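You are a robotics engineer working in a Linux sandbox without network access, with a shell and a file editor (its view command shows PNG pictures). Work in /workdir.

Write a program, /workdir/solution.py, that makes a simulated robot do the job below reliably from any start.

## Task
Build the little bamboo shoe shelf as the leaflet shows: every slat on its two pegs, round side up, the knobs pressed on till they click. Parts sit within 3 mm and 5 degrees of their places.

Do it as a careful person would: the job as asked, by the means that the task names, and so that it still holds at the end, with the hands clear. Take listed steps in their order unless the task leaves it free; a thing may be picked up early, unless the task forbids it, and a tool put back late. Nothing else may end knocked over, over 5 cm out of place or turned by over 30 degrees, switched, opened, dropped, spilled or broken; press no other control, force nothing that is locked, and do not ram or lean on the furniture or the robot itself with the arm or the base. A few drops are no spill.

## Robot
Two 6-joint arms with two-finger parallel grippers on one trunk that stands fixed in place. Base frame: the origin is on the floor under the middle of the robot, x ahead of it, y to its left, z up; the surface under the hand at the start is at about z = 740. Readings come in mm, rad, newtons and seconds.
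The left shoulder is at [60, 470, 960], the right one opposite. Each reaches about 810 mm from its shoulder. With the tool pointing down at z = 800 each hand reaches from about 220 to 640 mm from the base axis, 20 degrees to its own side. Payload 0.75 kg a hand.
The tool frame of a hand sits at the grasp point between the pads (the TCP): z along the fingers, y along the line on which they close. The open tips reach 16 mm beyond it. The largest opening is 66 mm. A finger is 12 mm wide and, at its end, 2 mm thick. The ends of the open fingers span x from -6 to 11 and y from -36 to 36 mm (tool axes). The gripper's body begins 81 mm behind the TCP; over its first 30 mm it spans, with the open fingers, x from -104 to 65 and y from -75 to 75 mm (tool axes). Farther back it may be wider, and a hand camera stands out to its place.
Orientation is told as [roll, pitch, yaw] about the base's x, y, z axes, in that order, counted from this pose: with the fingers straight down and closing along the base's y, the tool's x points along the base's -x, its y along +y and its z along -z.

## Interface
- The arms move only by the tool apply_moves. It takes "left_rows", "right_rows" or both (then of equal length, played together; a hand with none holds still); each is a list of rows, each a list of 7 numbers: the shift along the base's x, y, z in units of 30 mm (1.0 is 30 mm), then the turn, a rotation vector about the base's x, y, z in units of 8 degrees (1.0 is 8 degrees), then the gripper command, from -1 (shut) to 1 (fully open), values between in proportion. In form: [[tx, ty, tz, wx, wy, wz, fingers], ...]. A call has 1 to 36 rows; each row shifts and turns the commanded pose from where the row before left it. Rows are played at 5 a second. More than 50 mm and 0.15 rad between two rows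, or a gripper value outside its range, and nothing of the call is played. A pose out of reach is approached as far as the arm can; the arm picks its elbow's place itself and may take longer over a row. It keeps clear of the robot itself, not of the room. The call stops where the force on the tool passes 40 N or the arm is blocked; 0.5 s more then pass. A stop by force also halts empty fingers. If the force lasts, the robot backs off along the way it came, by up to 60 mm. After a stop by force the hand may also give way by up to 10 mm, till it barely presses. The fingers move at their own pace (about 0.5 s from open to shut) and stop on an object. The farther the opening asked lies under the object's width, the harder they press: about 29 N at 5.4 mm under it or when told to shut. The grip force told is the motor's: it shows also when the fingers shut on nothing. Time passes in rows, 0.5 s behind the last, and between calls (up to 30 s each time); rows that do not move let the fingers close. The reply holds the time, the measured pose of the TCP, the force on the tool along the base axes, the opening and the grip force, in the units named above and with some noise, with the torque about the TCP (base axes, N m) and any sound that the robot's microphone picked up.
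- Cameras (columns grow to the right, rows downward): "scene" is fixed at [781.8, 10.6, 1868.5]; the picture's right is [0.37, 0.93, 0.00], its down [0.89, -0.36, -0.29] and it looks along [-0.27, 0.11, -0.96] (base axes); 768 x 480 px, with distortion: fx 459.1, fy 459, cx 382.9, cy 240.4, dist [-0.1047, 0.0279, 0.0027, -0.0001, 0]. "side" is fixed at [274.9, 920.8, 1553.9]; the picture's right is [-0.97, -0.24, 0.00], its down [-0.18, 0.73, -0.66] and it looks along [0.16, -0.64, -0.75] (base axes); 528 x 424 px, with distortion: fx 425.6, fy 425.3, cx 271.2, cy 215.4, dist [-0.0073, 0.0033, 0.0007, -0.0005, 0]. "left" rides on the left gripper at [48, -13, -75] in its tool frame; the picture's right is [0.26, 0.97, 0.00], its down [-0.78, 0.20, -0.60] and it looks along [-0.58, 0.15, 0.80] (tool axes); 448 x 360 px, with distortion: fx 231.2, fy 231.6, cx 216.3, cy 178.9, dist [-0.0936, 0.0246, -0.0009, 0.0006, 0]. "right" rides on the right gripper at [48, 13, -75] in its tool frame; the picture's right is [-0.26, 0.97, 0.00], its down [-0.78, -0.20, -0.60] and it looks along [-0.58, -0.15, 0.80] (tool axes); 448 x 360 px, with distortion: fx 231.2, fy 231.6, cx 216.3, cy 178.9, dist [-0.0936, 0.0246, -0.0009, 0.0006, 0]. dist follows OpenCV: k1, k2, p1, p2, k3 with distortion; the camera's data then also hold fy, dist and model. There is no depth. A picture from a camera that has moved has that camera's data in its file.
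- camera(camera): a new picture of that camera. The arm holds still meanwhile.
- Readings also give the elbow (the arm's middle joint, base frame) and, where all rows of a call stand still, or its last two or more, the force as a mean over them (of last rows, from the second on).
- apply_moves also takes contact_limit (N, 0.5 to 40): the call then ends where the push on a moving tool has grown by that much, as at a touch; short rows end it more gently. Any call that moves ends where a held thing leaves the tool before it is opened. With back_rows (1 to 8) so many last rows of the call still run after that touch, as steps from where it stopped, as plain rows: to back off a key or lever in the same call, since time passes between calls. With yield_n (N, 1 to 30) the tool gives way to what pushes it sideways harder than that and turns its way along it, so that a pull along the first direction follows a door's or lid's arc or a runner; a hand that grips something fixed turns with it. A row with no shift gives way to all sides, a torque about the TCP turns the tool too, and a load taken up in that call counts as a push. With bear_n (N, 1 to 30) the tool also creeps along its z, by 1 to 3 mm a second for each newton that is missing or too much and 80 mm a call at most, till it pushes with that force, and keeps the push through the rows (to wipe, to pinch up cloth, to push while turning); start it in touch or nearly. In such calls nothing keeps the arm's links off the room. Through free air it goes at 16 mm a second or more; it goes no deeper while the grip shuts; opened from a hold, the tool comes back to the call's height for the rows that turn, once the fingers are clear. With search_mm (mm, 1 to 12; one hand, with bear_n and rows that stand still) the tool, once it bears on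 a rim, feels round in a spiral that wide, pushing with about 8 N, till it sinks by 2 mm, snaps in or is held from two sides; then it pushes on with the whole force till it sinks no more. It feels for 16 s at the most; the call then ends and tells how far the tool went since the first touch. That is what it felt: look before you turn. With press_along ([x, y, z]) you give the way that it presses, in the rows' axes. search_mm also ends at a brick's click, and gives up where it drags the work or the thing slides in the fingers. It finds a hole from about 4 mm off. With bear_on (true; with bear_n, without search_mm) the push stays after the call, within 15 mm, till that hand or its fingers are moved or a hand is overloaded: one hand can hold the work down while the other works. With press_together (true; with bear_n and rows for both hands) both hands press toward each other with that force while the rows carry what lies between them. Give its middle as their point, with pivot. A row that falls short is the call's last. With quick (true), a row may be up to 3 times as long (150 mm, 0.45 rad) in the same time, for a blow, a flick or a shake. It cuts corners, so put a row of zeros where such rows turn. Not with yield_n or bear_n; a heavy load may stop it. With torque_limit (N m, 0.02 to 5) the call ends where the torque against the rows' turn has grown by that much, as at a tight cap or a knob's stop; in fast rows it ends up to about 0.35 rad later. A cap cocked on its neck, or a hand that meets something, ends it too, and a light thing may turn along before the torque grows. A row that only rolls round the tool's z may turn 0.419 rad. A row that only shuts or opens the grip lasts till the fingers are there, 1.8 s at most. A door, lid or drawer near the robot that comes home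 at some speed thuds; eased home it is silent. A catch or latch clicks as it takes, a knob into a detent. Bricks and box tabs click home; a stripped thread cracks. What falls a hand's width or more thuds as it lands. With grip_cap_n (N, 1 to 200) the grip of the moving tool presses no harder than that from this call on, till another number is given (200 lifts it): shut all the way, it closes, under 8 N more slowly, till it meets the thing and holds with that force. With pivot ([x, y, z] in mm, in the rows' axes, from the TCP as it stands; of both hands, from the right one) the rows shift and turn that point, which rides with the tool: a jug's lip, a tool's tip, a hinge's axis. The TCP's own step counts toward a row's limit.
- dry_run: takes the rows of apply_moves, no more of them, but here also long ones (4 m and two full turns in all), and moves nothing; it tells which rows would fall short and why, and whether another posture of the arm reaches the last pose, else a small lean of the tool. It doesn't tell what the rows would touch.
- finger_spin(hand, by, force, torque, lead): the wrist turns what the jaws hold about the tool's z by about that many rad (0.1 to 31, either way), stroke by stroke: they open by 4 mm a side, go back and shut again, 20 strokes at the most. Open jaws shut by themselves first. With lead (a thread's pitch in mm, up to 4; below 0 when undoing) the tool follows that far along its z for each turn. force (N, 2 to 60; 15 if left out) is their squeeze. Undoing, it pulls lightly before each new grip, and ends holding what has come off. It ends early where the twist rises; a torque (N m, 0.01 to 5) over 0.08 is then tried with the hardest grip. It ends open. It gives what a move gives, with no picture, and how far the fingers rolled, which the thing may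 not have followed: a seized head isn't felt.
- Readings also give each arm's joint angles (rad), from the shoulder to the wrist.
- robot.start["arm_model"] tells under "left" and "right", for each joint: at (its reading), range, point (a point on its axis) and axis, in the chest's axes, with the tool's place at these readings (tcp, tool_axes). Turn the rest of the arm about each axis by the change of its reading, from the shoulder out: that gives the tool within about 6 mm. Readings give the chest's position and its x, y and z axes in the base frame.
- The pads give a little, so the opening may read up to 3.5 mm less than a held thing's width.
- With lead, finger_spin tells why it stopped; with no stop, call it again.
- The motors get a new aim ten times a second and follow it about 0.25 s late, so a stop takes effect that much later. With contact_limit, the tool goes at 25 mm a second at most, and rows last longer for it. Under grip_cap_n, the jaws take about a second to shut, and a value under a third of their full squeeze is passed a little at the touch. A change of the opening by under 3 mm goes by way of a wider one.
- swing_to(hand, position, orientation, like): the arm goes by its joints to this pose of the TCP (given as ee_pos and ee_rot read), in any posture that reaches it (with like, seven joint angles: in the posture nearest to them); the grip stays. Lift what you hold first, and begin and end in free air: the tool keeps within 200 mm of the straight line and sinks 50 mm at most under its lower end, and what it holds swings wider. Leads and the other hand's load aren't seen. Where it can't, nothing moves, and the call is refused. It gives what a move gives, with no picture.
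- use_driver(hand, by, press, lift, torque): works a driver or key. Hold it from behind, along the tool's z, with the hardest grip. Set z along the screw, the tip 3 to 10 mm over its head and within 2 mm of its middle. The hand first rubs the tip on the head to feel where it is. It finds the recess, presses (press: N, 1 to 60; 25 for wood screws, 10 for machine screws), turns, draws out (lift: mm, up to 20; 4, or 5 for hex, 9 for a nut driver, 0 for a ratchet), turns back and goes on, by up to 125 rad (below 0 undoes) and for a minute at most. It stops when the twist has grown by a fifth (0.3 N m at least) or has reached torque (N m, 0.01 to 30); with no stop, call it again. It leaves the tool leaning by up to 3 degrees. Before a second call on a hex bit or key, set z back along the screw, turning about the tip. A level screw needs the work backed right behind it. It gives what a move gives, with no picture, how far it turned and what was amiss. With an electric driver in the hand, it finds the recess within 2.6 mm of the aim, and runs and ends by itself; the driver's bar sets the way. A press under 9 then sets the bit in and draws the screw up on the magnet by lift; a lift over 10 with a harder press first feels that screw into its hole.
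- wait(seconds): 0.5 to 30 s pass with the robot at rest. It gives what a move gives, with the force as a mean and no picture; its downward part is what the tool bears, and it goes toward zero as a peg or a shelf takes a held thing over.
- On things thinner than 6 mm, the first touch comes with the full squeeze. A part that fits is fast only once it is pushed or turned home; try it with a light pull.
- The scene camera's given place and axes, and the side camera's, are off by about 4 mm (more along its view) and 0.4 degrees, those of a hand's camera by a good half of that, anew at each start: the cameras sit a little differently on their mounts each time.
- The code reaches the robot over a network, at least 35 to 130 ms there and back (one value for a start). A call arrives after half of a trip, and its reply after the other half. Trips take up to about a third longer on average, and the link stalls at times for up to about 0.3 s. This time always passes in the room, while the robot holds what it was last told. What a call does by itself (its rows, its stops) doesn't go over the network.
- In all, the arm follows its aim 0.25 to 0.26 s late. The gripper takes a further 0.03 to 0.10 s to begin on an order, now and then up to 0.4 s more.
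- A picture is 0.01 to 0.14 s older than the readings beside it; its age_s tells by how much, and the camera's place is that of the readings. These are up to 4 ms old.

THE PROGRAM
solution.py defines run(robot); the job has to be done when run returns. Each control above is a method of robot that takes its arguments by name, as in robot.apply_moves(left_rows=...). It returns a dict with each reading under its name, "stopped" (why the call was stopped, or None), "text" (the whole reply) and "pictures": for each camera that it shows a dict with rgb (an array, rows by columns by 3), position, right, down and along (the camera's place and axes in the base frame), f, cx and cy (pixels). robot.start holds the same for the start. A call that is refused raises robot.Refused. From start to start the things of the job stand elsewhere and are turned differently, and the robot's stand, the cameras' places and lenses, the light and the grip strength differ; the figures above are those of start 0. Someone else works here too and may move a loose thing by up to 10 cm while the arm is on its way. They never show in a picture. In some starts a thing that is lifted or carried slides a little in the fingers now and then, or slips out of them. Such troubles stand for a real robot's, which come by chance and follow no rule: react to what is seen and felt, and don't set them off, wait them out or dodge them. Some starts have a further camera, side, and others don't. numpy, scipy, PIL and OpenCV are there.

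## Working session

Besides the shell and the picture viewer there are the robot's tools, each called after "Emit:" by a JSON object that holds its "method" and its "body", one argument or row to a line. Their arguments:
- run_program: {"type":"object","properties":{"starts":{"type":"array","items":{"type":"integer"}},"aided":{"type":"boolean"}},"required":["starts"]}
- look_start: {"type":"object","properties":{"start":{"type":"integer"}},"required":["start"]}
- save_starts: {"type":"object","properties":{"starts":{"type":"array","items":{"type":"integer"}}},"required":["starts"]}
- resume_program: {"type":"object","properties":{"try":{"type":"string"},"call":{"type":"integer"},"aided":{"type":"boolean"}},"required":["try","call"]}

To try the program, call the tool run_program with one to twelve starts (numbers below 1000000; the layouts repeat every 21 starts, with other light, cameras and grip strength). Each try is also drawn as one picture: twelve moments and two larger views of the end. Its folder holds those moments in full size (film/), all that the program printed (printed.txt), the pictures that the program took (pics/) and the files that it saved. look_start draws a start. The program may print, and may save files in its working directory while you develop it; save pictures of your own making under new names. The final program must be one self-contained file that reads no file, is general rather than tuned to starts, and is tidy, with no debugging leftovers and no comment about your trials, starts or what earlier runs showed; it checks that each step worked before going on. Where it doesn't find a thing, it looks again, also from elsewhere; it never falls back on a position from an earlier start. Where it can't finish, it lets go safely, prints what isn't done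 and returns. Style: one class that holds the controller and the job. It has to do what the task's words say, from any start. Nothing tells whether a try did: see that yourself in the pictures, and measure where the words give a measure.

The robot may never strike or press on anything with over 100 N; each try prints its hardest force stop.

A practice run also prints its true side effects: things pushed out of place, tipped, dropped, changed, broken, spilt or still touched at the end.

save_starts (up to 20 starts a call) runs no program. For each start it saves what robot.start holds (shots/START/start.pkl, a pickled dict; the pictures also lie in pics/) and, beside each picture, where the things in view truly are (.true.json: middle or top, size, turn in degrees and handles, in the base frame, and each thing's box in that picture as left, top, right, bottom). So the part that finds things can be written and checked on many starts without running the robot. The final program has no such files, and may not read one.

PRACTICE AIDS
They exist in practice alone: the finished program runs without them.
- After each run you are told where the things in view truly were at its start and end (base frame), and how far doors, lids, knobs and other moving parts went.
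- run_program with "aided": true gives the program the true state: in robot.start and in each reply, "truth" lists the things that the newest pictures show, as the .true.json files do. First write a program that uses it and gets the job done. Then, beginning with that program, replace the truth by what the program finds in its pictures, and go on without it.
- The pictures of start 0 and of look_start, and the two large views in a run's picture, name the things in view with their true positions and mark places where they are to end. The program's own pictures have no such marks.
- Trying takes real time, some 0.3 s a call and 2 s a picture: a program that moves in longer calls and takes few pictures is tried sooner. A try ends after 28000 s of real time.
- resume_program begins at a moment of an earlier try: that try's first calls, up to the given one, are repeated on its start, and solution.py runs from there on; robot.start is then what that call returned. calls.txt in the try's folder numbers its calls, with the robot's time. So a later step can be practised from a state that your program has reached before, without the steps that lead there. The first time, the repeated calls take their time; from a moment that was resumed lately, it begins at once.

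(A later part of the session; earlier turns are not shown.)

View /workdir/v/a.png

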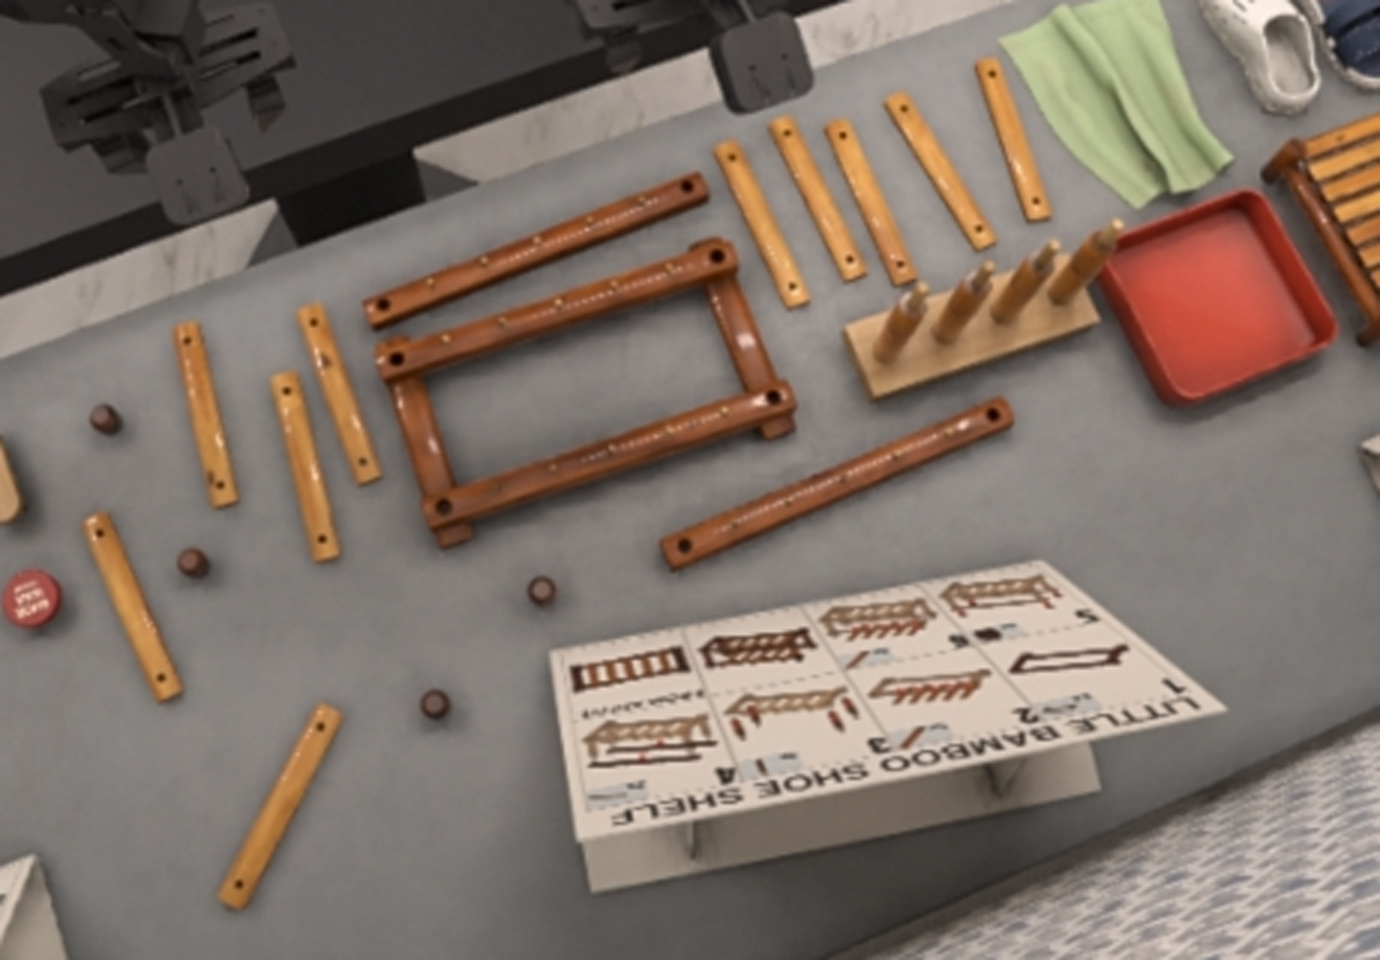

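View /workdir/v/b.png

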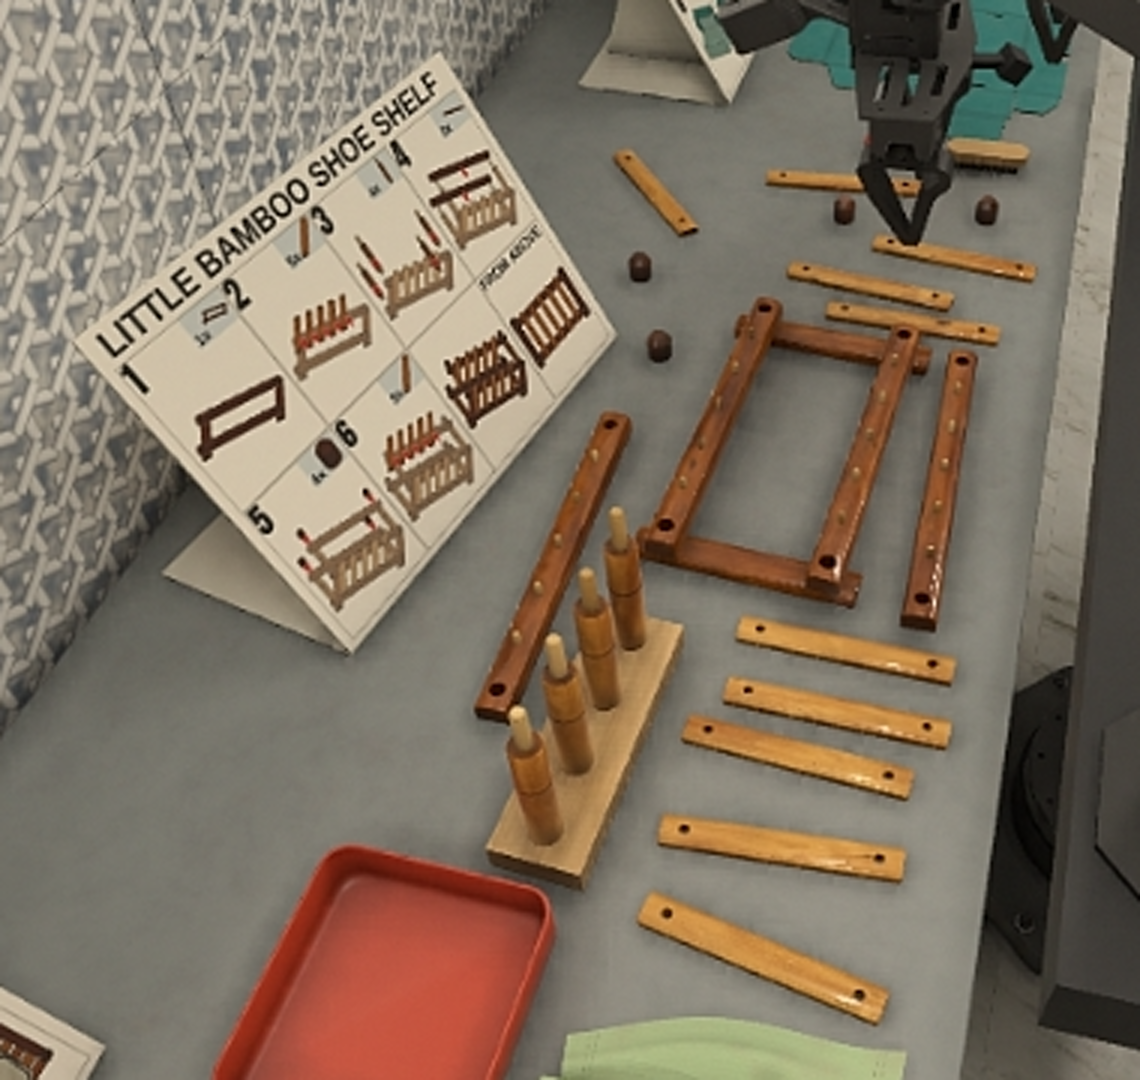

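View /workdir/v/c.png

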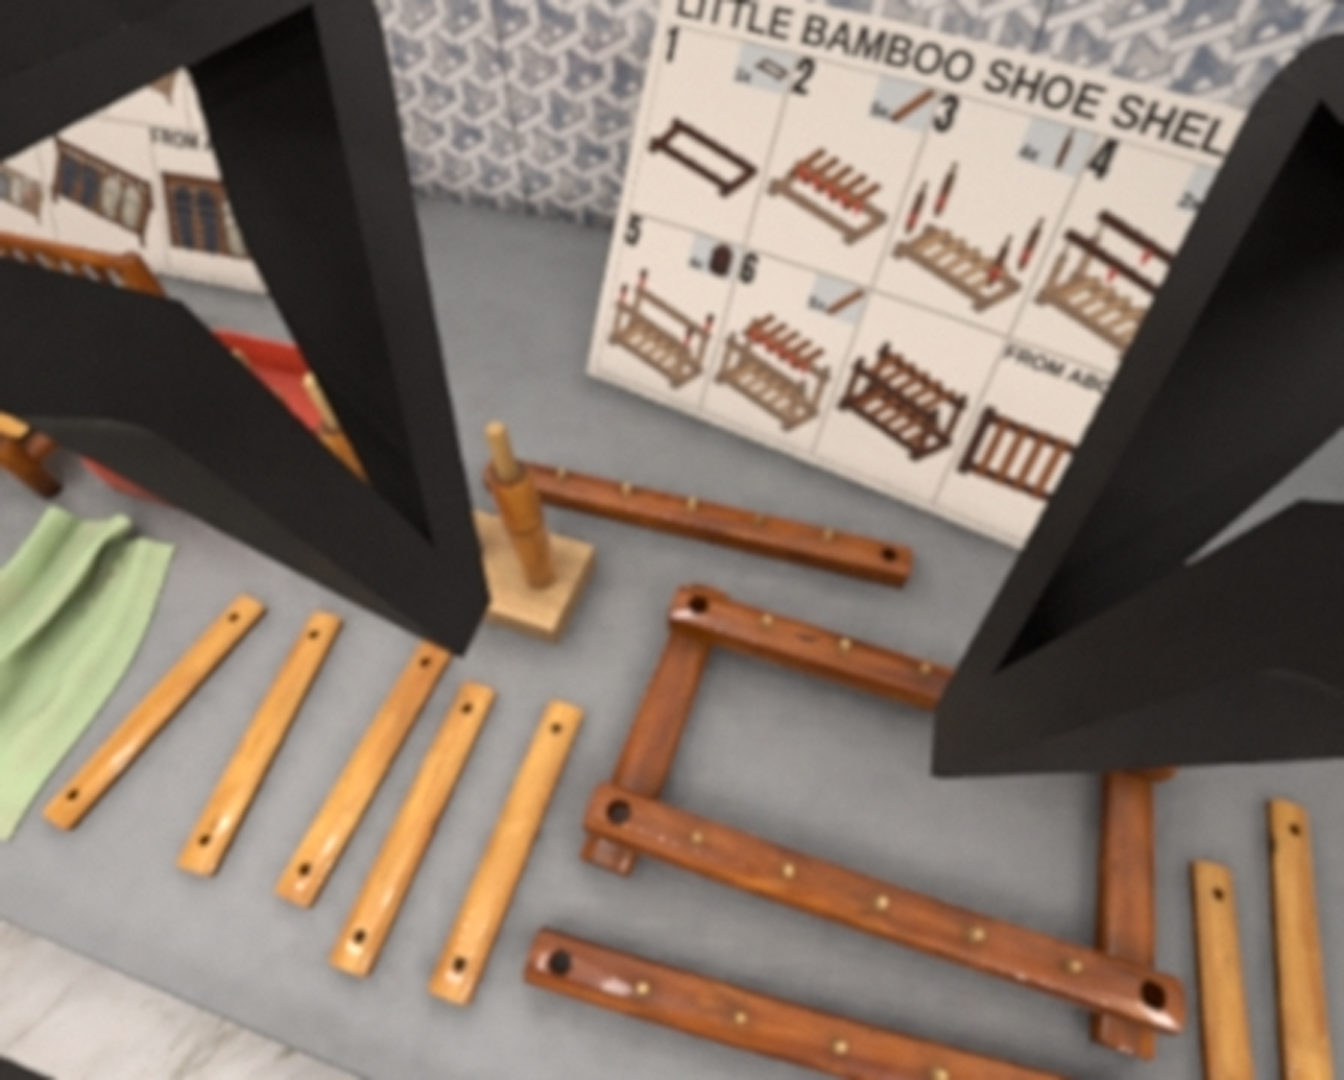

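```bash
cd /workdir; python3 -c "
import cv2,numpy as np
for k in range(0,21,6):
    ims=[]
    for s in range(k,k+6):
        if s>20: ims.append(np.zeros((480,768,3),np.uint8)); continue
        im=cv2.imread(f'shots/{s}/pics/000_scene.png')
        if im.shape!=(480,768,3): print(s,im.shape); im=cv2.resize(im,(768,480))
        cv2.putText(im,str(s),(10,30),0,1,(0,255,255),2)
        ims.append(im)
    cv2.imwrite(f'v/m{k}.png',np.vstack([np.hstack(ims[i:i+2]) for i in (0,2,4)]))
"
python3 - <<'E'
import json,glob,pickle
for s in range(21):
    th={}
    for f in glob.glob(f'shots/{s}/pics/*.true.json'):
        for t in json.load(open(f))['things']:
            th[(t['name'],tuple(t['centre']))]=t
    d=pickle.load(open(f'shots/{s}/start.pkl','rb'))
    print(s,list(d['pictures']),d['pictures']['scene']['position'],d['pictures']['scene']['f'],d['left_ee_pos'],d['right_ee_pos'],d['chest position'], d['arm_model']['left']['point'][1])
    for n in sorted(set(k[0] for k in th)):
        print('   ',n,[(*map(int,t['centre']),int(t['yaw']),t['tilt']) for k,t in th.items() if k[0]==n], set(tuple(t['size']) for k,t in th.items() if k[0]==n))
E
```

```text
0 ['scene', 'right', 'left', 'side'] [ 781.8   10.6 1868.5] 459.1 [347.0, 233.4, 1093.1] [280.5, -75.7, 1056.8] [-0.1, -0.1, 960.1] [60.0, 470.0, 0.0]
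    bamboo post [(513, 549, 829, -92, 0), (510, 493, 829, -92, 0), (508, 437, 829, -92, 0)] {(23.0, 24.0, 164.0)}
    bamboo slat [(347, 336, 744, -90, 0), (361, -69, 744, -90, 0), (343, 394, 744, -90, 0), (412, -116, 744, -95, 0), (363, 438, 744, -93, 0), (336, -183, 744, -94, 0), (358, 511, 744, -85, 0), (672, -222, 744, 43, 0), (352, 590, 744, 80, 0), (473, -290, 744, -84, 0)] {(23.0, 170.0, 9.0)}
    shelf frame [(436, 130, 763, -93, 0)] {(324.0, 190.0, 46.0)}
    top rail [(300, 139, 755, -88, 0), (594, 300, 755, 91, 0)] {(324.0, 28.0, 30.0)}
1 ['scene', 'right', 'left', 'side'] [ 172.9  210.8 1909.6] 585.2 [268.7, 108.1, 1063.5] [318.7, -154.5, 1057.4] [-0.1, -0.0, 959.9] [60.0, 470.0, 0.0]
    bamboo post [(573, 514, 829, -68, 0), (594, 462, 829, -68, 0), (616, 410, 829, -68, 0)] {(23.0, 24.0, 164.0)}
    bamboo slat [(376, 339, 744, -94, 0), (396, -66, 744, -89, 0), (401, 398, 744, -88, 0), (409, -153, 744, -76, 0), (417, 450, 744, -85, 0), (550, -189, 744, -165, 0), (407, 498, 744, -90, 0), (667, -282, 744, -170, 0), (429, 563, 744, -79, 0), (382, -226, 744, -100, 0)] {(23.0, 170.0, 9.0)}
    shelf frame [(479, 132, 763, -93, 0)] {(324.0, 190.0, 46.0)}
    top rail [(315, 131, 755, -85, 0), (647, 121, 755, -85, 0)] {(324.0, 28.0, 30.0)}
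2 ['scene', 'right', 'left', 'side'] [ 205.  -257.9 1849.3] 434.6 [281.6, 70.7, 1060.9] [319.6, -151.8, 1024.2] [-0.1, -0.0, 960.0] [60.0, 470.0, 0.0]
    bamboo post [(520, 424, 829, -90, 0), (520, 368, 829, -90, 0), (520, 312, 829, -90, 0)] {(23.0, 24.0, 164.0)}
    bamboo slat [(360, 244, 744, -88, 0), (689, -277, 744, 153, 0), (366, 322, 744, -99, 0), (361, -224, 744, -85, 0), (586, 390, 744, 178, 0), (363, -275, 744, -90, 0), (365, 384, 744, -84, 0), (333, -342, 744, -91, 0), (382, 500, 744, -85, 0), (556, -314, 744, -30, 0)] {(23.0, 170.0, 9.0)}
    shelf frame [(425, 34, 763, -91, 0)] {(324.0, 190.0, 46.0)}
    top rail [(274, 33, 755, -87, 0), (558, 45, 755, -93, 0)] {(324.0, 28.0, 30.0)}
3 ['scene', 'right', 'left', 'side'] [ 130.6  -40.3 1932.3] 585.2 [346.6, 73.1, 1036.1] [367.3, -200.0, 1010.0] [0.1, 0.1, 960.0] [60.0, 470.0, 0.0]
    bamboo post [(528, 424, 829, -99, 0), (518, 368, 829, -99, 0), (509, 313, 829, -99, 0)] {(23.0, 24.0, 164.0)}
    bamboo slat [(343, 229, 744, -85, 0), (329, -175, 744, -88, 0), (359, 280, 744, -86, 0), (376, -231, 744, -85, 0), (357, 347, 744, -92, 0), (381, -399, 744, 96, 0), (362, 407, 744, -91, 0), (324, -313, 744, -94, 0), (372, 495, 744, -99, 0), (585, -451, 744, 11, 0)] {(23.0, 170.0, 9.0)}
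    shelf frame [(458, 24, 763, -90, 0)] {(324.0, 190.0, 46.0)}
    top rail [(281, 29, 755, -95, 0), (583, 35, 755, -90, 0)] {(324.0, 28.0, 30.0)}
4 ['scene', 'right', 'left', 'side'] [ 563.7  129.9 1958.8] 573.6 [307.7, 733.8, 980.7] [333.5, -118.5, 1049.9] [0.0, 0.1, 960.1] [60.0, 470.0, 0.0]
    bamboo post [(547, 542, 829, -83, 0), (553, 486, 829, -83, 0), (560, 430, 829, -83, 0)] {(23.0, 24.0, 164.0)}
    bamboo slat [(391, 341, 744, -98, 0), (373, -80, 744, -93, 0), (409, 392, 744, -90, 0), (439, -132, 744, -90, 0), (368, 444, 744, -94, 0), (423, -172, 744, -89, 0), (369, 538, 744, -73, 0), (502, -222, 744, -87, 0), (697, 476, 744, -21, 0), (420, -273, 744, -93, 0)] {(23.0, 170.0, 9.0)}
    shelf frame [(490, 131, 763, -94, 0)] {(324.0, 190.0, 46.0)}
    top rail [(341, 127, 755, -91, 0), (640, 136, 755, -90, 0)] {(324.0, 28.0, 30.0)}
5 ['scene', 'right', 'left', 'side'] [ 220.9  315.1 1871.8] 433.5 [277.3, 86.5, 1060.3] [308.3, -175.0, 1067.7] [0.2, 0.0, 959.8] [60.0, 470.0, 0.0]
    bamboo post [(515, 478, 829, -77, 0), (527, 423, 829, -77, 0), (540, 368, 829, -77, 0)] {(23.0, 24.0, 164.0)}
    bamboo slat [(367, 283, 744, -92, 0), (342, -129, 744, -87, 0), (329, 331, 744, -91, 0), (362, -172, 744, -90, 0), (328, 404, 744, 89, 0), (576, -352, 744, 166, 0), (324, 461, 744, -90, 0), (371, -292, 744, -90, 0), (359, 513, 744, -86, 0), (436, -353, 744, -89, 0)] {(23.0, 170.0, 9.0)}
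    shelf frame [(441, 80, 763, -91, 0)] {(324.0, 190.0, 46.0)}
    top rail [(278, 82, 755, -88, 0), (591, 78, 755, -82, 0)] {(324.0, 28.0, 30.0)}
6 ['scene', 'right', 'left', 'side'] [ 168.2  358.9 1915. ] 438.2 [329.0, 131.1, 988.8] [325.5, -139.1, 1042.9] [-0.2, -0.1, 960.1] [60.0, 470.0, 0.0]
    bamboo post [(575, 456, 829, -113, 0), (553, 404, 829, -113, 0), (531, 353, 829, -113, 0)] {(23.0, 24.0, 164.0)}
    bamboo slat [(360, 289, 744, -90, 0), (664, -330, 744, -161, 0), (356, 347, 744, -86, 0), (347, -166, 744, -59, 0), (351, 398, 744, -95, 0), (249, 31, 744, 5, 0), (366, 488, 744, -107, 0), (363, -277, 744, -86, 0), (341, 555, 744, -90, 0), (324, -334, 744, -95, 0)] {(23.0, 170.0, 9.0)}
    shelf frame [(446, 82, 763, -91, 0)] {(324.0, 190.0, 46.0)}
    top rail [(309, 100, 755, -93, 0), (586, 81, 755, -94, 0)] {(324.0, 28.0, 30.0)}
7 ['scene', 'right', 'left', 'side'] [ 194.3  272.  1860.4] 507.2 [318.1, 156.8, 1047.0] [278.1, -80.9, 1072.6] [-0.1, 0.2, 959.9] [60.0, 470.0, 0.0]
    bamboo post [(537, 545, 829, -84, 0), (542, 490, 829, -84, 0), (548, 434, 829, -84, 0)] {(23.0, 24.0, 164.0)}
    bamboo slat [(384, 343, 744, -90, 0), (433, -63, 744, -93, 0), (371, 406, 744, -87, 0), (321, -125, 744, -96, 0), (243, 461, 744, -1, 0), (574, -197, 744, -40, 0), (365, 456, 744, -93, 0), (397, -202, 744, -88, 0), (386, 533, 744, -95, 0), (369, -264, 744, -86, 0)] {(23.0, 170.0, 9.0)}
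    shelf frame [(455, 133, 763, -91, 0)] {(324.0, 190.0, 46.0)}
    top rail [(289, 134, 755, -82, 0), (590, 130, 755, -92, 0)] {(324.0, 28.0, 30.0)}
8 ['scene', 'right', 'left', 'side'] [ 255.8   73.1 1901.8] 503.3 [337.0, 110.2, 1046.4] [369.5, -195.7, 1032.6] [-0.3, 0.1, 960.1] [60.0, 470.0, 0.0]
    bamboo post [(578, 460, 829, -107, 0), (562, 407, 829, -107, 0), (546, 353, 829, -107, 0)] {(23.0, 24.0, 164.0)}
    bamboo slat [(354, 291, 744, -84, 0), (361, -119, 744, -90, 0), (385, 344, 744, -92, 0), (341, -172, 744, -91, 0), (362, 393, 744, -87, 0), (330, -258, 744, -94, 0), (357, 448, 744, -90, 0), (506, -356, 744, -4, 0), (332, 507, 744, 86, 0), (348, -330, 744, -78, 0)] {(23.0, 170.0, 9.0)}
    shelf frame [(431, 72, 763, -89, 0)] {(324.0, 190.0, 46.0)}
    top rail [(275, 77, 755, -95, 0), (583, 85, 755, -90, 0)] {(324.0, 28.0, 30.0)}
9 ['scene', 'right', 'left', 'side'] [  78.3 -117.2 2164.3] 585.2 [348.4, 231.5, 1042.6] [283.4, -60.0, 1050.1] [0.1, 0.0, 960.2] [60.0, 470.0, 0.0]
    bamboo post [(498, 593, 829, -87, 0), (501, 537, 829, -87, 0), (504, 481, 829, -87, 0)] {(23.0, 24.0, 164.0)}
    bamboo slat [(359, 390, 744, -87, 0), (400, -11, 744, -89, 0), (354, 443, 744, -84, 0), (373, -66, 744, -90, 0), (723, 489, 744, -12, 0), (325, -134, 744, -93, 0), (335, 555, 744, -90, 0), (343, -190, 744, -92, 0), (349, 615, 744, -101, 0), (371, -252, 744, -87, 0)] {(23.0, 170.0, 9.0)}
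    shelf frame [(430, 188, 763, -92, 0)] {(324.0, 190.0, 46.0)}
    top rail [(283, 172, 755, -90, 0), (595, 219, 755, -87, 0)] {(324.0, 28.0, 30.0)}
10 ['scene', 'right', 'left', 'side'] [ 513.5   58.6 1890.6] 413.2 [329.8, 129.1, 1032.3] [321.6, -147.9, 1051.8] [0.1, -0.1, 959.9] [60.0, 470.0, 0.0]
    bamboo post [(611, 520, 829, -111, 0), (591, 467, 829, -111, 0), (571, 415, 829, -111, 0)] {(23.0, 24.0, 164.0)}
    bamboo slat [(402, 340, 744, -91, 0), (513, -74, 744, 89, 0), (400, 399, 744, -93, 0), (455, -117, 744, -90, 0), (411, 452, 744, -95, 0), (418, -169, 744, -92, 0), (407, 498, 744, -90, 0), (425, -228, 744, -94, 0), (397, 584, 744, -84, 0), (384, -294, 744, -101, 0)] {(23.0, 170.0, 9.0)}
    shelf frame [(443, 140, 763, -93, 0)] {(324.0, 190.0, 46.0)}
    top rail [(288, 47, 755, 91, 0), (624, 138, 755, -91, 0)] {(324.0, 28.0, 30.0)}
11 ['scene', 'right', 'left', 'side'] [ 564.4   89.8 1887.2] 584.3 [334.2, 116.5, 1029.7] [327.4, -134.4, 991.8] [-0.1, 0.0, 960.0] [60.0, 470.0, 0.0]
    bamboo post [(526, 483, 829, -90, 0), (525, 427, 829, -90, 0), (525, 371, 829, -90, 0)] {(23.0, 24.0, 164.0)}
    bamboo slat [(605, 348, 744, 177, 0), (374, -110, 744, -89, 0), (383, 340, 744, -94, 0), (379, -169, 744, -96, 0), (330, 403, 744, -90, 0), (378, -232, 744, -87, 0), (363, 453, 744, -90, 0), (363, -278, 744, -90, 0), (340, 534, 744, -96, 0), (362, -346, 744, 92, 0)] {(23.0, 170.0, 9.0)}
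    shelf frame [(424, 96, 763, -91, 0)] {(324.0, 190.0, 46.0)}
    top rail [(286, 121, 755, -89, 0), (568, 63, 755, -90, 0)] {(324.0, 28.0, 30.0)}
12 ['scene', 'right', 'left', 'side'] [ 174.   379.3 1826.9] 425.8 [313.6, 166.2, 1051.8] [343.8, -84.1, 1003.8] [-0.0, 0.0, 960.2] [60.0, 470.0, 0.0]
    bamboo post [(596, 508, 829, -75, 0), (611, 454, 829, -75, 0), (626, 400, 829, -75, 0)] {(23.0, 24.0, 164.0)}
    bamboo slat [(366, 332, 744, -86, 0), (389, -75, 744, -91, 0), (381, 394, 744, -93, 0), (367, -129, 744, -93, 0), (417, 444, 744, -88, 0), (440, -185, 744, -93, 0), (399, 505, 744, -86, 0), (426, -236, 744, -95, 0), (384, 586, 744, -84, 0), (384, -300, 744, -80, 0)] {(23.0, 170.0, 9.0)}
    shelf frame [(477, 133, 763, -90, 0)] {(324.0, 190.0, 46.0)}
    top rail [(347, 135, 755, -90, 0), (613, 130, 755, -91, 0)] {(324.0, 28.0, 30.0)}
13 ['scene', 'right', 'left', 'side'] [ 603.8   87.6 1901.2] 581.1 [359.7, 213.9, 1050.6] [275.0, -93.0, 1057.4] [-0.0, -0.1, 959.9] [60.0, 470.0, 0.0]
    bamboo post [(546, 529, 829, -89, 0), (547, 473, 829, -89, 0), (547, 417, 829, -89, 0)] {(23.0, 24.0, 164.0)}
    bamboo slat [(403, 348, 744, -86, 0), (417, -116, 744, -97, 0), (404, 601, 744, 82, 0), (541, -206, 744, 177, 0), (409, 429, 744, -82, 0), (425, -170, 744, -88, 0), (395, 527, 744, -106, 0), (415, -226, 744, -96, 0), (628, 400, 744, 167, 0), (403, -280, 744, -86, 0)] {(23.0, 170.0, 9.0)}
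    shelf frame [(499, 136, 763, -91, 0)] {(324.0, 190.0, 46.0)}
    top rail [(342, 150, 755, -90, 0), (658, 133, 755, -88, 0)] {(324.0, 28.0, 30.0)}
14 ['scene', 'right', 'left', 'side'] [  75.8  266.7 1832.5] 533.0 [277.2, 87.4, 1066.3] [264.3, -119.9, 1077.3] [-0.0, -0.1, 960.0] [60.0, 470.0, 0.0]
    bamboo post [(528, 468, 829, -94, 0), (524, 412, 829, -94, 0), (520, 356, 829, -94, 0)] {(23.0, 24.0, 164.0)}
    bamboo slat [(363, 298, 744, -90, 0), (361, -119, 744, -90, 0), (364, 356, 744, -95, 0), (373, -163, 744, 93, 0), (378, 426, 744, 73, 0), (420, -213, 744, -87, 0), (601, 397, 744, -3, 0), (386, -272, 744, -89, 0), (329, 530, 744, -111, 0), (439, -338, 744, -76, 0)] {(23.0, 170.0, 9.0)}
    shelf frame [(440, 85, 763, -90, 0)] {(324.0, 190.0, 46.0)}
    top rail [(297, 79, 755, -92, 0), (595, 67, 755, -86, 0)] {(324.0, 28.0, 30.0)}
15 ['scene', 'right', 'left', 'side'] [ 559.5  -44.4 1879.7] 533.9 [351.1, 41.7, 1012.7] [328.3, -260.1, 1082.0] [0.0, -0.1, 960.0] [60.0, 470.0, 0.0]
    bamboo post [(649, 347, 829, -90, 0), (649, 291, 829, -90, 0), (650, 235, 829, -90, 0)] {(23.0, 24.0, 164.0)}
    bamboo slat [(417, 131, 744, -89, 0), (396, -277, 744, -94, 0), (435, 188, 744, 98, 0), (412, -322, 744, -90, 0), (372, 246, 744, -91, 0), (411, -376, 744, -94, 0), (370, 290, 744, -93, 0), (435, -427, 744, -88, 0), (393, 367, 744, -106, 0), (440, -493, 744, -77, 0)] {(23.0, 170.0, 9.0)}
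    shelf frame [(477, -61, 763, -89, 0)] {(324.0, 190.0, 46.0)}
    top rail [(347, -65, 755, -90, 0), (640, -140, 755, -91, 0)] {(324.0, 28.0, 30.0)}
16 ['scene', 'right', 'left', 'side'] [ 603.5  195.5 1873.2] 509.8 [320.9, 149.4, 1059.8] [336.4, -110.0, 1008.1] [-0.1, 0.1, 960.0] [60.0, 470.0, 0.0]
    bamboo post [(532, 526, 829, -96, 0), (526, 471, 829, -96, 0), (520, 415, 829, -96, 0)] {(23.0, 24.0, 164.0)}
    bamboo slat [(353, 347, 744, -93, 0), (361, -69, 744, -90, 0), (372, 409, 744, -88, 0), (370, -147, 744, -90, 0), (363, 482, 744, 112, 0), (604, -127, 744, 84, 0), (604, 447, 744, 6, 0), (393, -194, 744, -95, 0), (362, 593, 744, -97, 0), (329, -268, 744, -91, 0)] {(23.0, 170.0, 9.0)}
    shelf frame [(443, 132, 763, -93, 0)] {(324.0, 190.0, 46.0)}
    top rail [(284, 142, 755, -85, 0), (618, 126, 755, -89, 0)] {(324.0, 28.0, 30.0)}
17 ['scene', 'right', 'left', 'side'] [ 174.5  -51.1 1924.3] 520.7 [381.5, 171.5, 996.4] [315.7, -161.6, 1046.6] [0.0, -0.1, 959.9] [60.0, 470.0, 0.0]
    bamboo post [(564, 492, 829, -80, 0), (574, 437, 829, -80, 0), (583, 382, 829, -80, 0)] {(23.0, 24.0, 164.0)}
    bamboo slat [(357, 287, 744, -92, 0), (360, -131, 744, -90, 0), (336, 336, 744, -95, 0), (372, -178, 744, -87, 0), (384, 396, 744, -93, 0), (368, -227, 744, -91, 0), (403, 472, 744, -94, 0), (566, -385, 744, 16, 0), (365, 543, 744, 95, 0), (390, -336, 744, -91, 0)] {(23.0, 170.0, 9.0)}
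    shelf frame [(435, 87, 763, -89, 0)] {(324.0, 190.0, 46.0)}
    top rail [(267, 78, 755, -88, 0), (598, 105, 755, -87, 0)] {(324.0, 28.0, 30.0)}
18 ['scene', 'right', 'left', 'side'] [ 662.6  185.  1846.3] 519.0 [374.9, 185.8, 1001.0] [337.1, -108.4, 1050.5] [0.1, -0.0, 959.9] [60.0, 470.0, 0.0]
    bamboo post [(520, 524, 829, -90, 0), (520, 468, 829, -90, 0), (520, 412, 829, -90, 0)] {(23.0, 24.0, 164.0)}
    bamboo slat [(383, 338, 744, -82, 0), (325, -66, 744, -92, 0), (339, 400, 744, -97, 0), (363, -108, 744, -90, 0), (320, 487, 744, 106, 0), (415, -163, 744, -95, 0), (604, 468, 744, 14, 0), (445, -238, 744, -93, 0), (332, 570, 744, -89, 0), (475, -298, 744, -88, 0)] {(23.0, 170.0, 9.0)}
    shelf frame [(440, 135, 763, -90, 0)] {(324.0, 190.0, 46.0)}
    top rail [(288, 134, 755, -88, 0), (583, 135, 755, -90, 0)] {(324.0, 28.0, 30.0)}
19 ['scene', 'right', 'left', 'side'] [ 198.1  229.8 1867.9] 461.6 [345.9, 75.9, 964.7] [345.9, -234.9, 1039.0] [0.1, 0.0, 959.9] [60.0, 470.0, 0.0]
    bamboo post [(570, 422, 829, -99, 0), (562, 366, 829, -99, 0), (553, 311, 829, -99, 0)] {(23.0, 24.0, 164.0)}
    bamboo slat [(374, 235, 744, -90, 0), (326, -158, 744, 95, 0), (319, 287, 744, -95, 0), (591, -254, 744, 24, 0), (357, 347, 744, -92, 0), (328, -248, 744, 114, 0), (406, 405, 744, -88, 0), (414, -334, 744, -93, 0), (328, 479, 744, -88, 0), (382, -388, 744, -96, 0)] {(23.0, 170.0, 9.0)}
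    shelf frame [(451, 43, 763, -92, 0)] {(324.0, 190.0, 46.0)}
    top rail [(295, 45, 755, -82, 0), (584, 27, 755, -89, 0)] {(324.0, 28.0, 30.0)}
20 ['scene', 'right', 'left', 'side'] [  33.8   73.1 2203.1] 585.2 [348.5, 64.3, 1018.8] [439.1, -349.0, 1062.6] [-0.0, 0.1, 959.9] [60.0, 470.0, 0.0]
    bamboo post [(515, 388, 829, -82, 0), (523, 333, 829, -82, 0), (531, 278, 829, -82, 0)] {(23.0, 24.0, 164.0)}
    bamboo slat [(367, 188, 744, -92, 0), (358, -217, 744, -88, 0), (339, 235, 744, -87, 0), (364, -274, 744, -88, 0), (351, 305, 744, -89, 0), (568, -351, 744, -171, 0), (354, 362, 744, -90, 0), (339, -364, 744, -70, 0), (339, 413, 744, -92, 0), (371, -455, 744, -90, 0)] {(23.0, 170.0, 9.0)}
    shelf frame [(430, -19, 763, -92, 0)] {(324.0, 190.0, 46.0)}
    top rail [(277, -6, 755, -85, 0), (570, -23, 755, -89, 0)] {(324.0, 28.0, 30.0)}
```

View /workdir/v/m0.png

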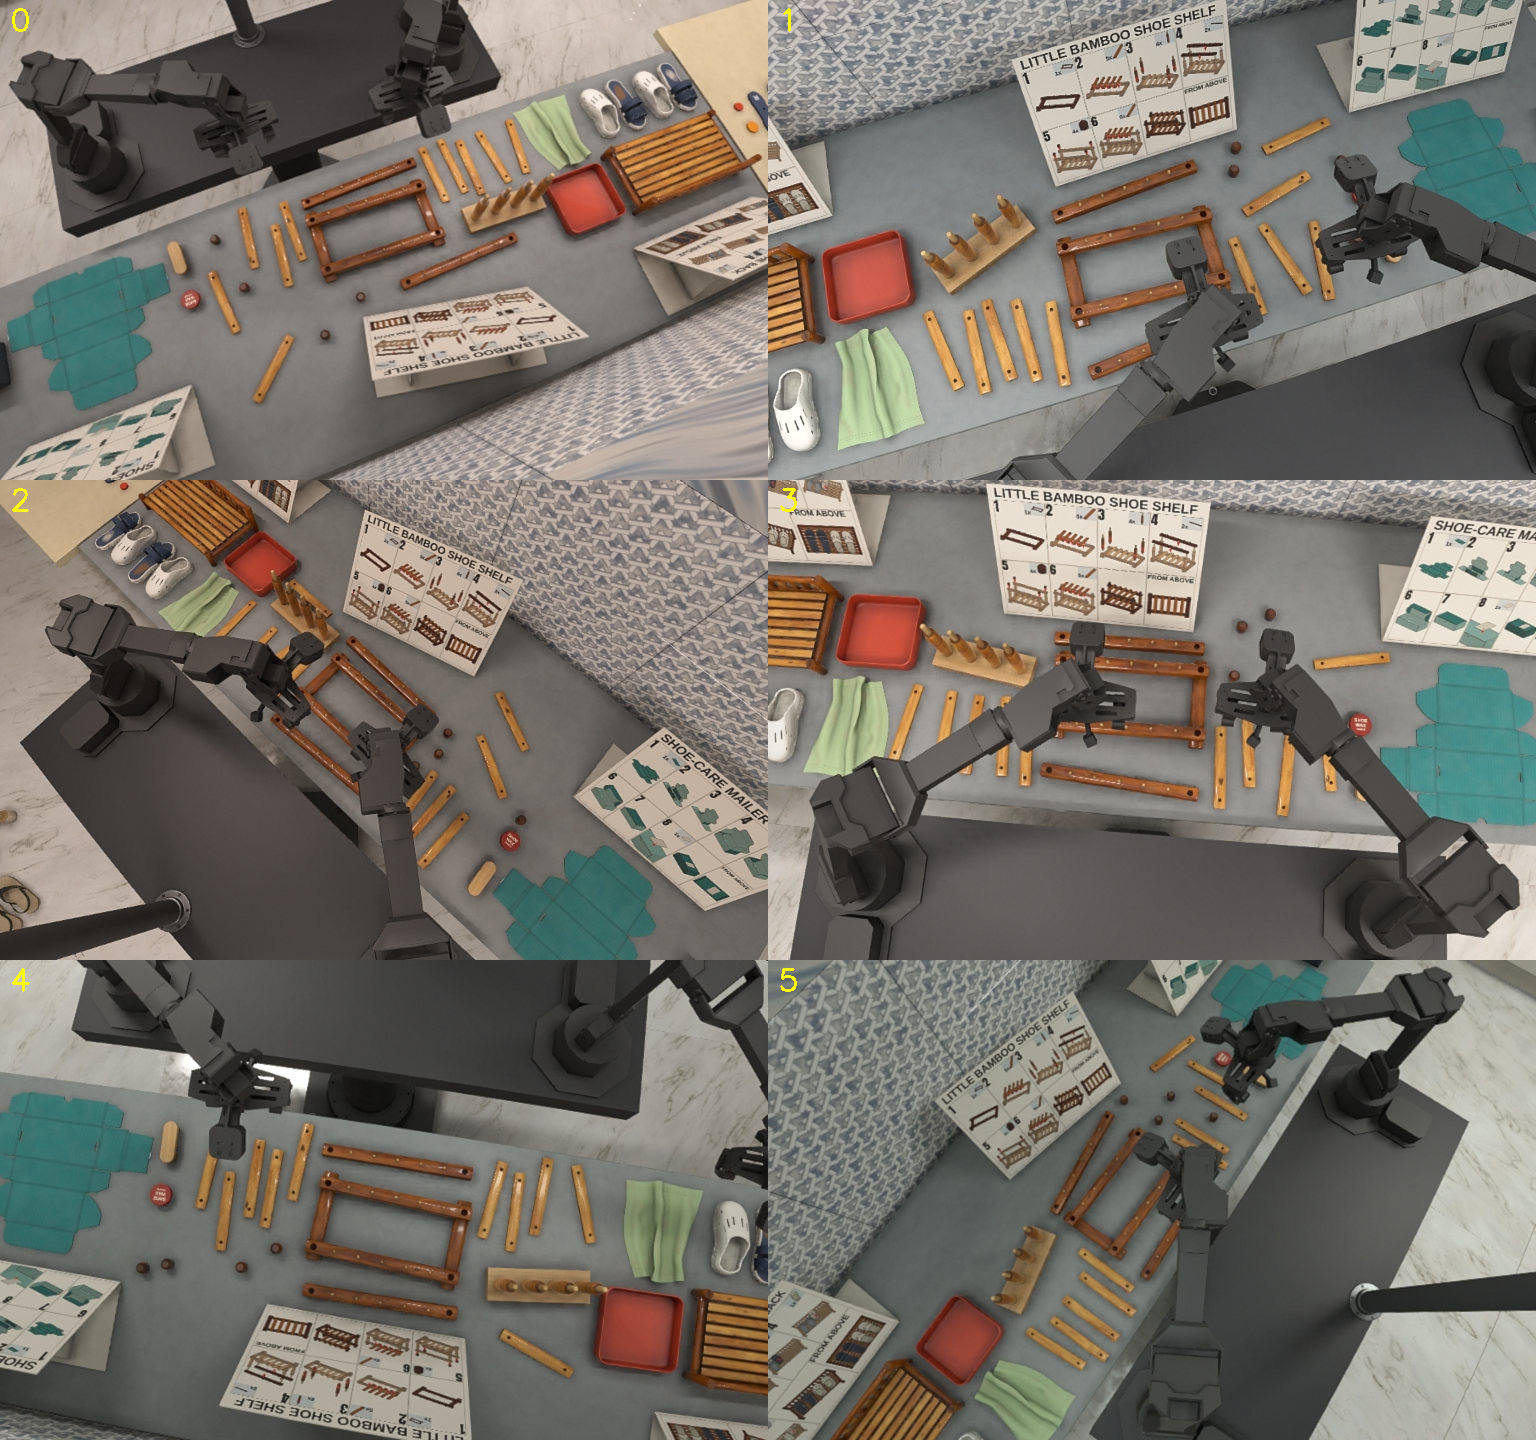

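View /workdir/v/m6.png

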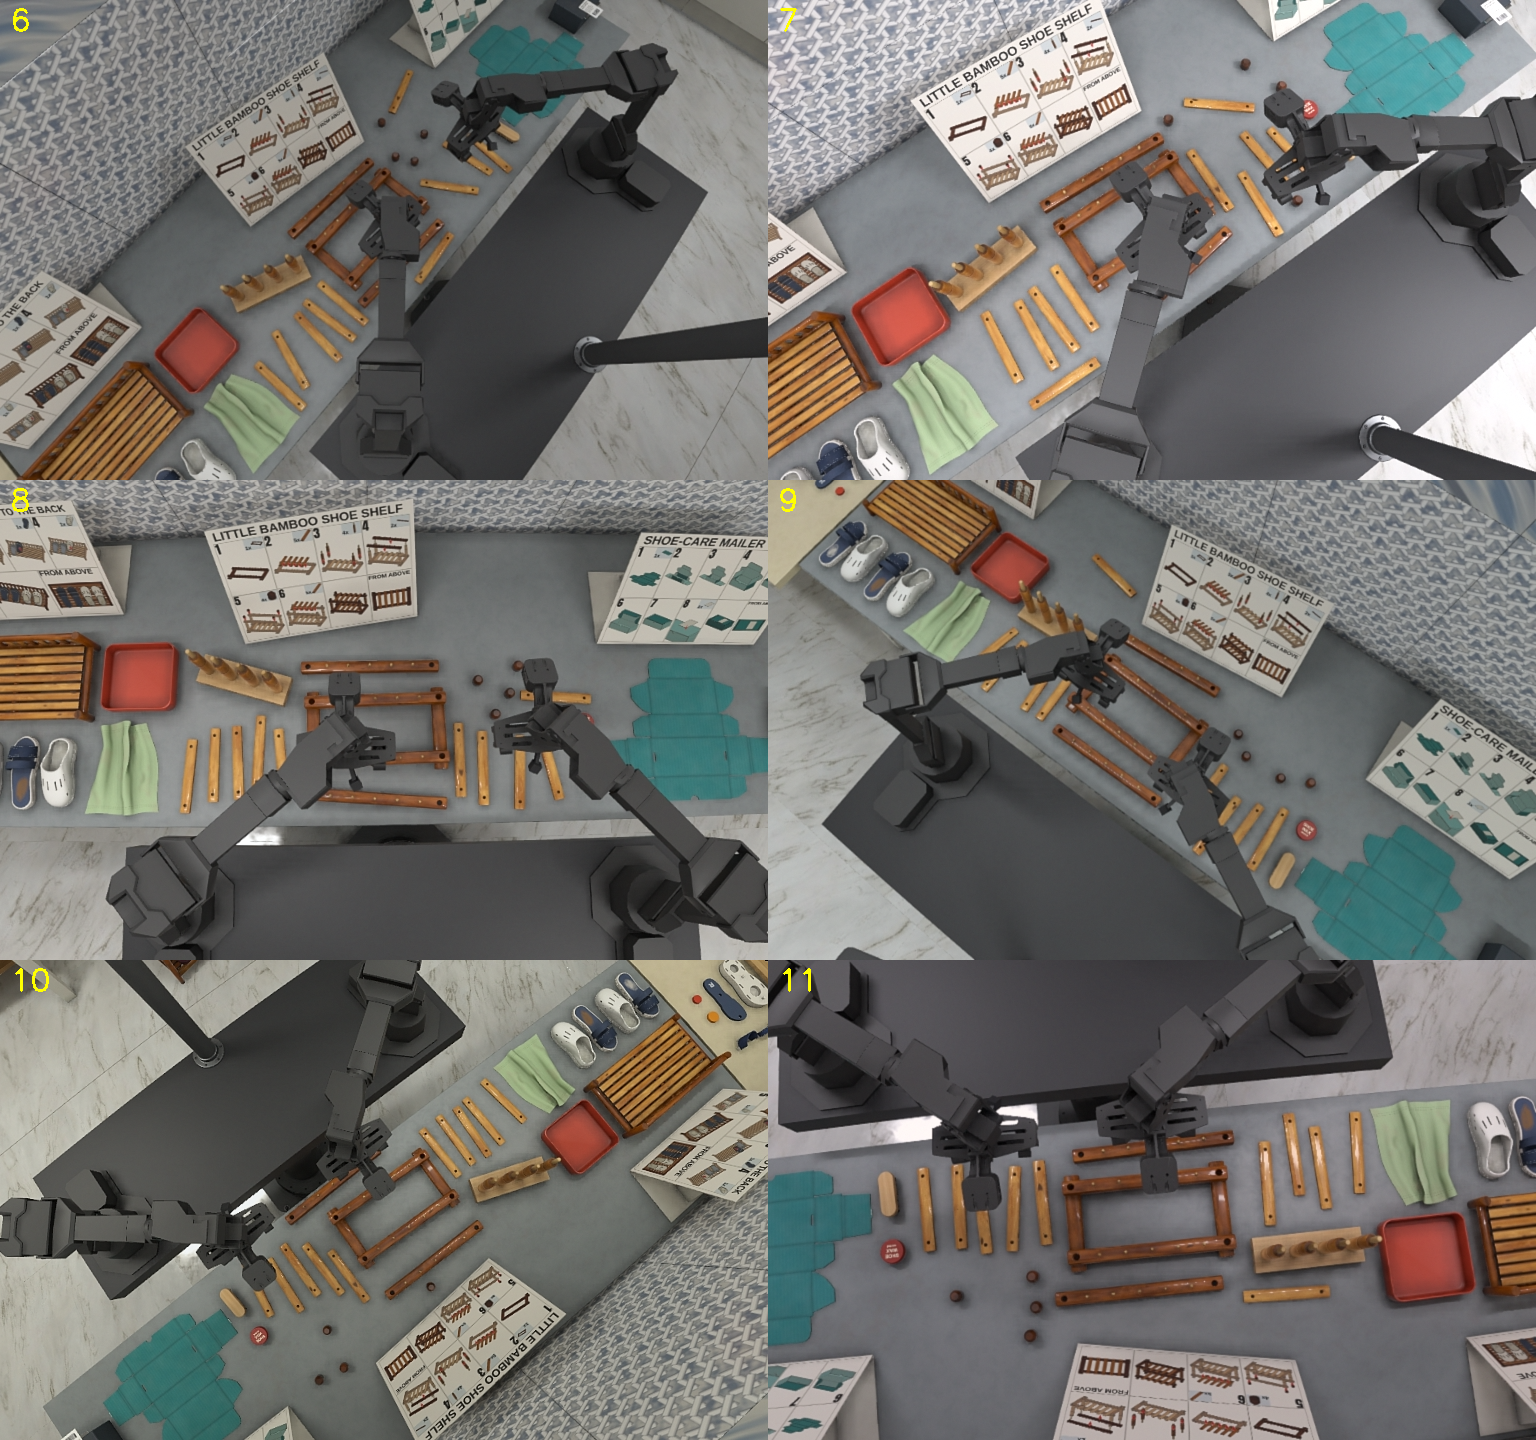

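View /workdir/v/m12.png

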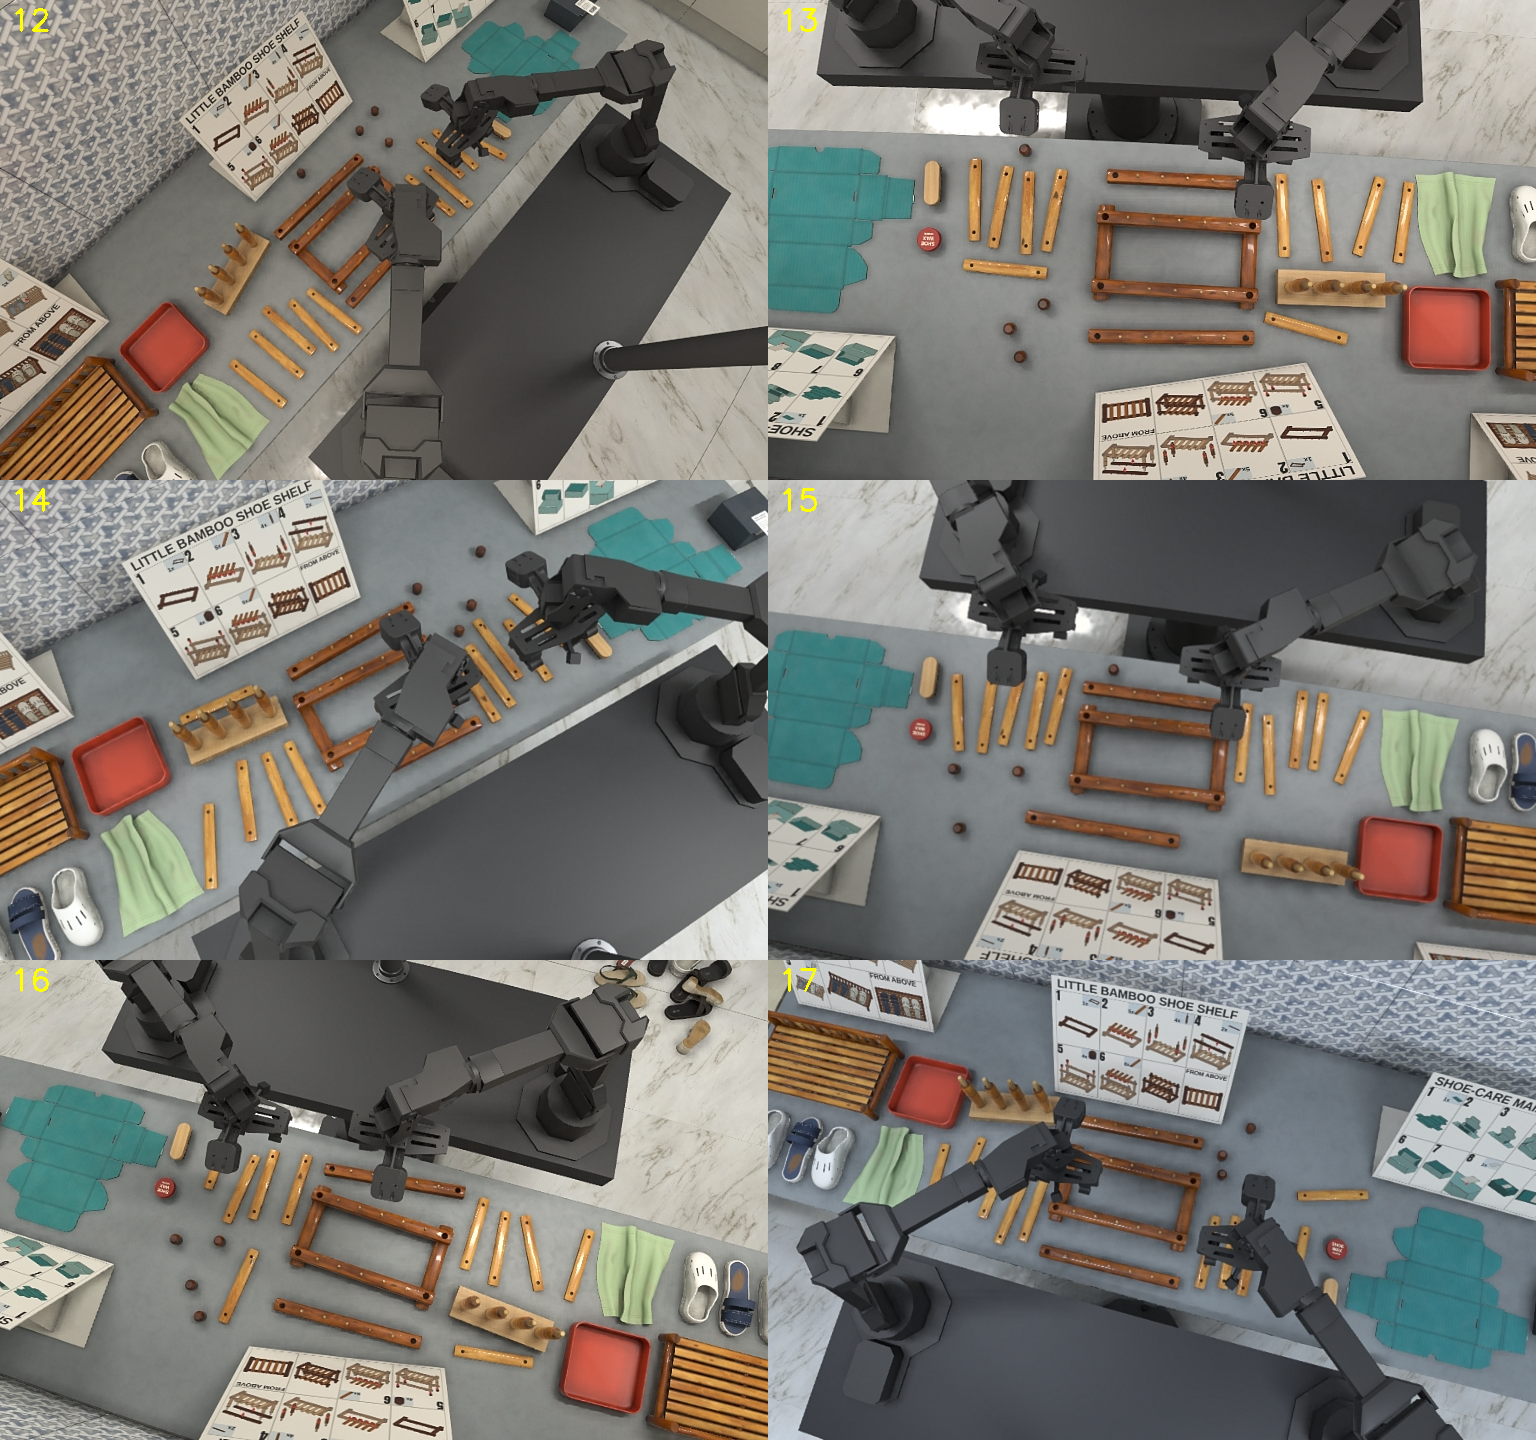

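Emit:
{"method": "look_start", "body": {
  "start": 19
}}

```text
time_s: 0.0
left_ee_pos: [345.9, 75.9, 964.7]
left_ee_rot: [0.01, 0.007, 0.0]
left_ft_force: [0.1, -0.6, 0.4]
left_torque: [0.05, 0.06, -0.03]
left_opening: 66.2
left_finger_force: 0.0
left_joint angles: [0.944, 0.482, 0.0, 1.204, 0.0, 1.471, 0.942]
left_elbow: [174.6, 312.7, 1198.0]
right_ee_pos: [345.9, -234.9, 1039.0]
right_ee_rot: [-0.005, 0.009, 0.0]
right_ft_force: [-0.3, 0.0, 0.2]
right_torque: [0.05, -0.06, 0.02]
right_opening: 65.9
right_finger_force: 0.0
right_joint angles: [0.688, 0.044, 0.0, 1.587, 0.0, 1.522, 0.688]
right_elbow: [116.3, -424.4, 1257.3]
chest position: [0.1, 0.0, 959.9]
chest axes: [[1.0, 0.0004, 0.0], [-0.0004, 1.0, 0.0], [0.0, 0.0, 1.0]]
pictures: runs/003_start19/pics/000_scene.png, runs/003_start19/pics/000_right.png, runs/003_start19/pics/000_left.png, runs/003_start19/pics/000_side.png
```

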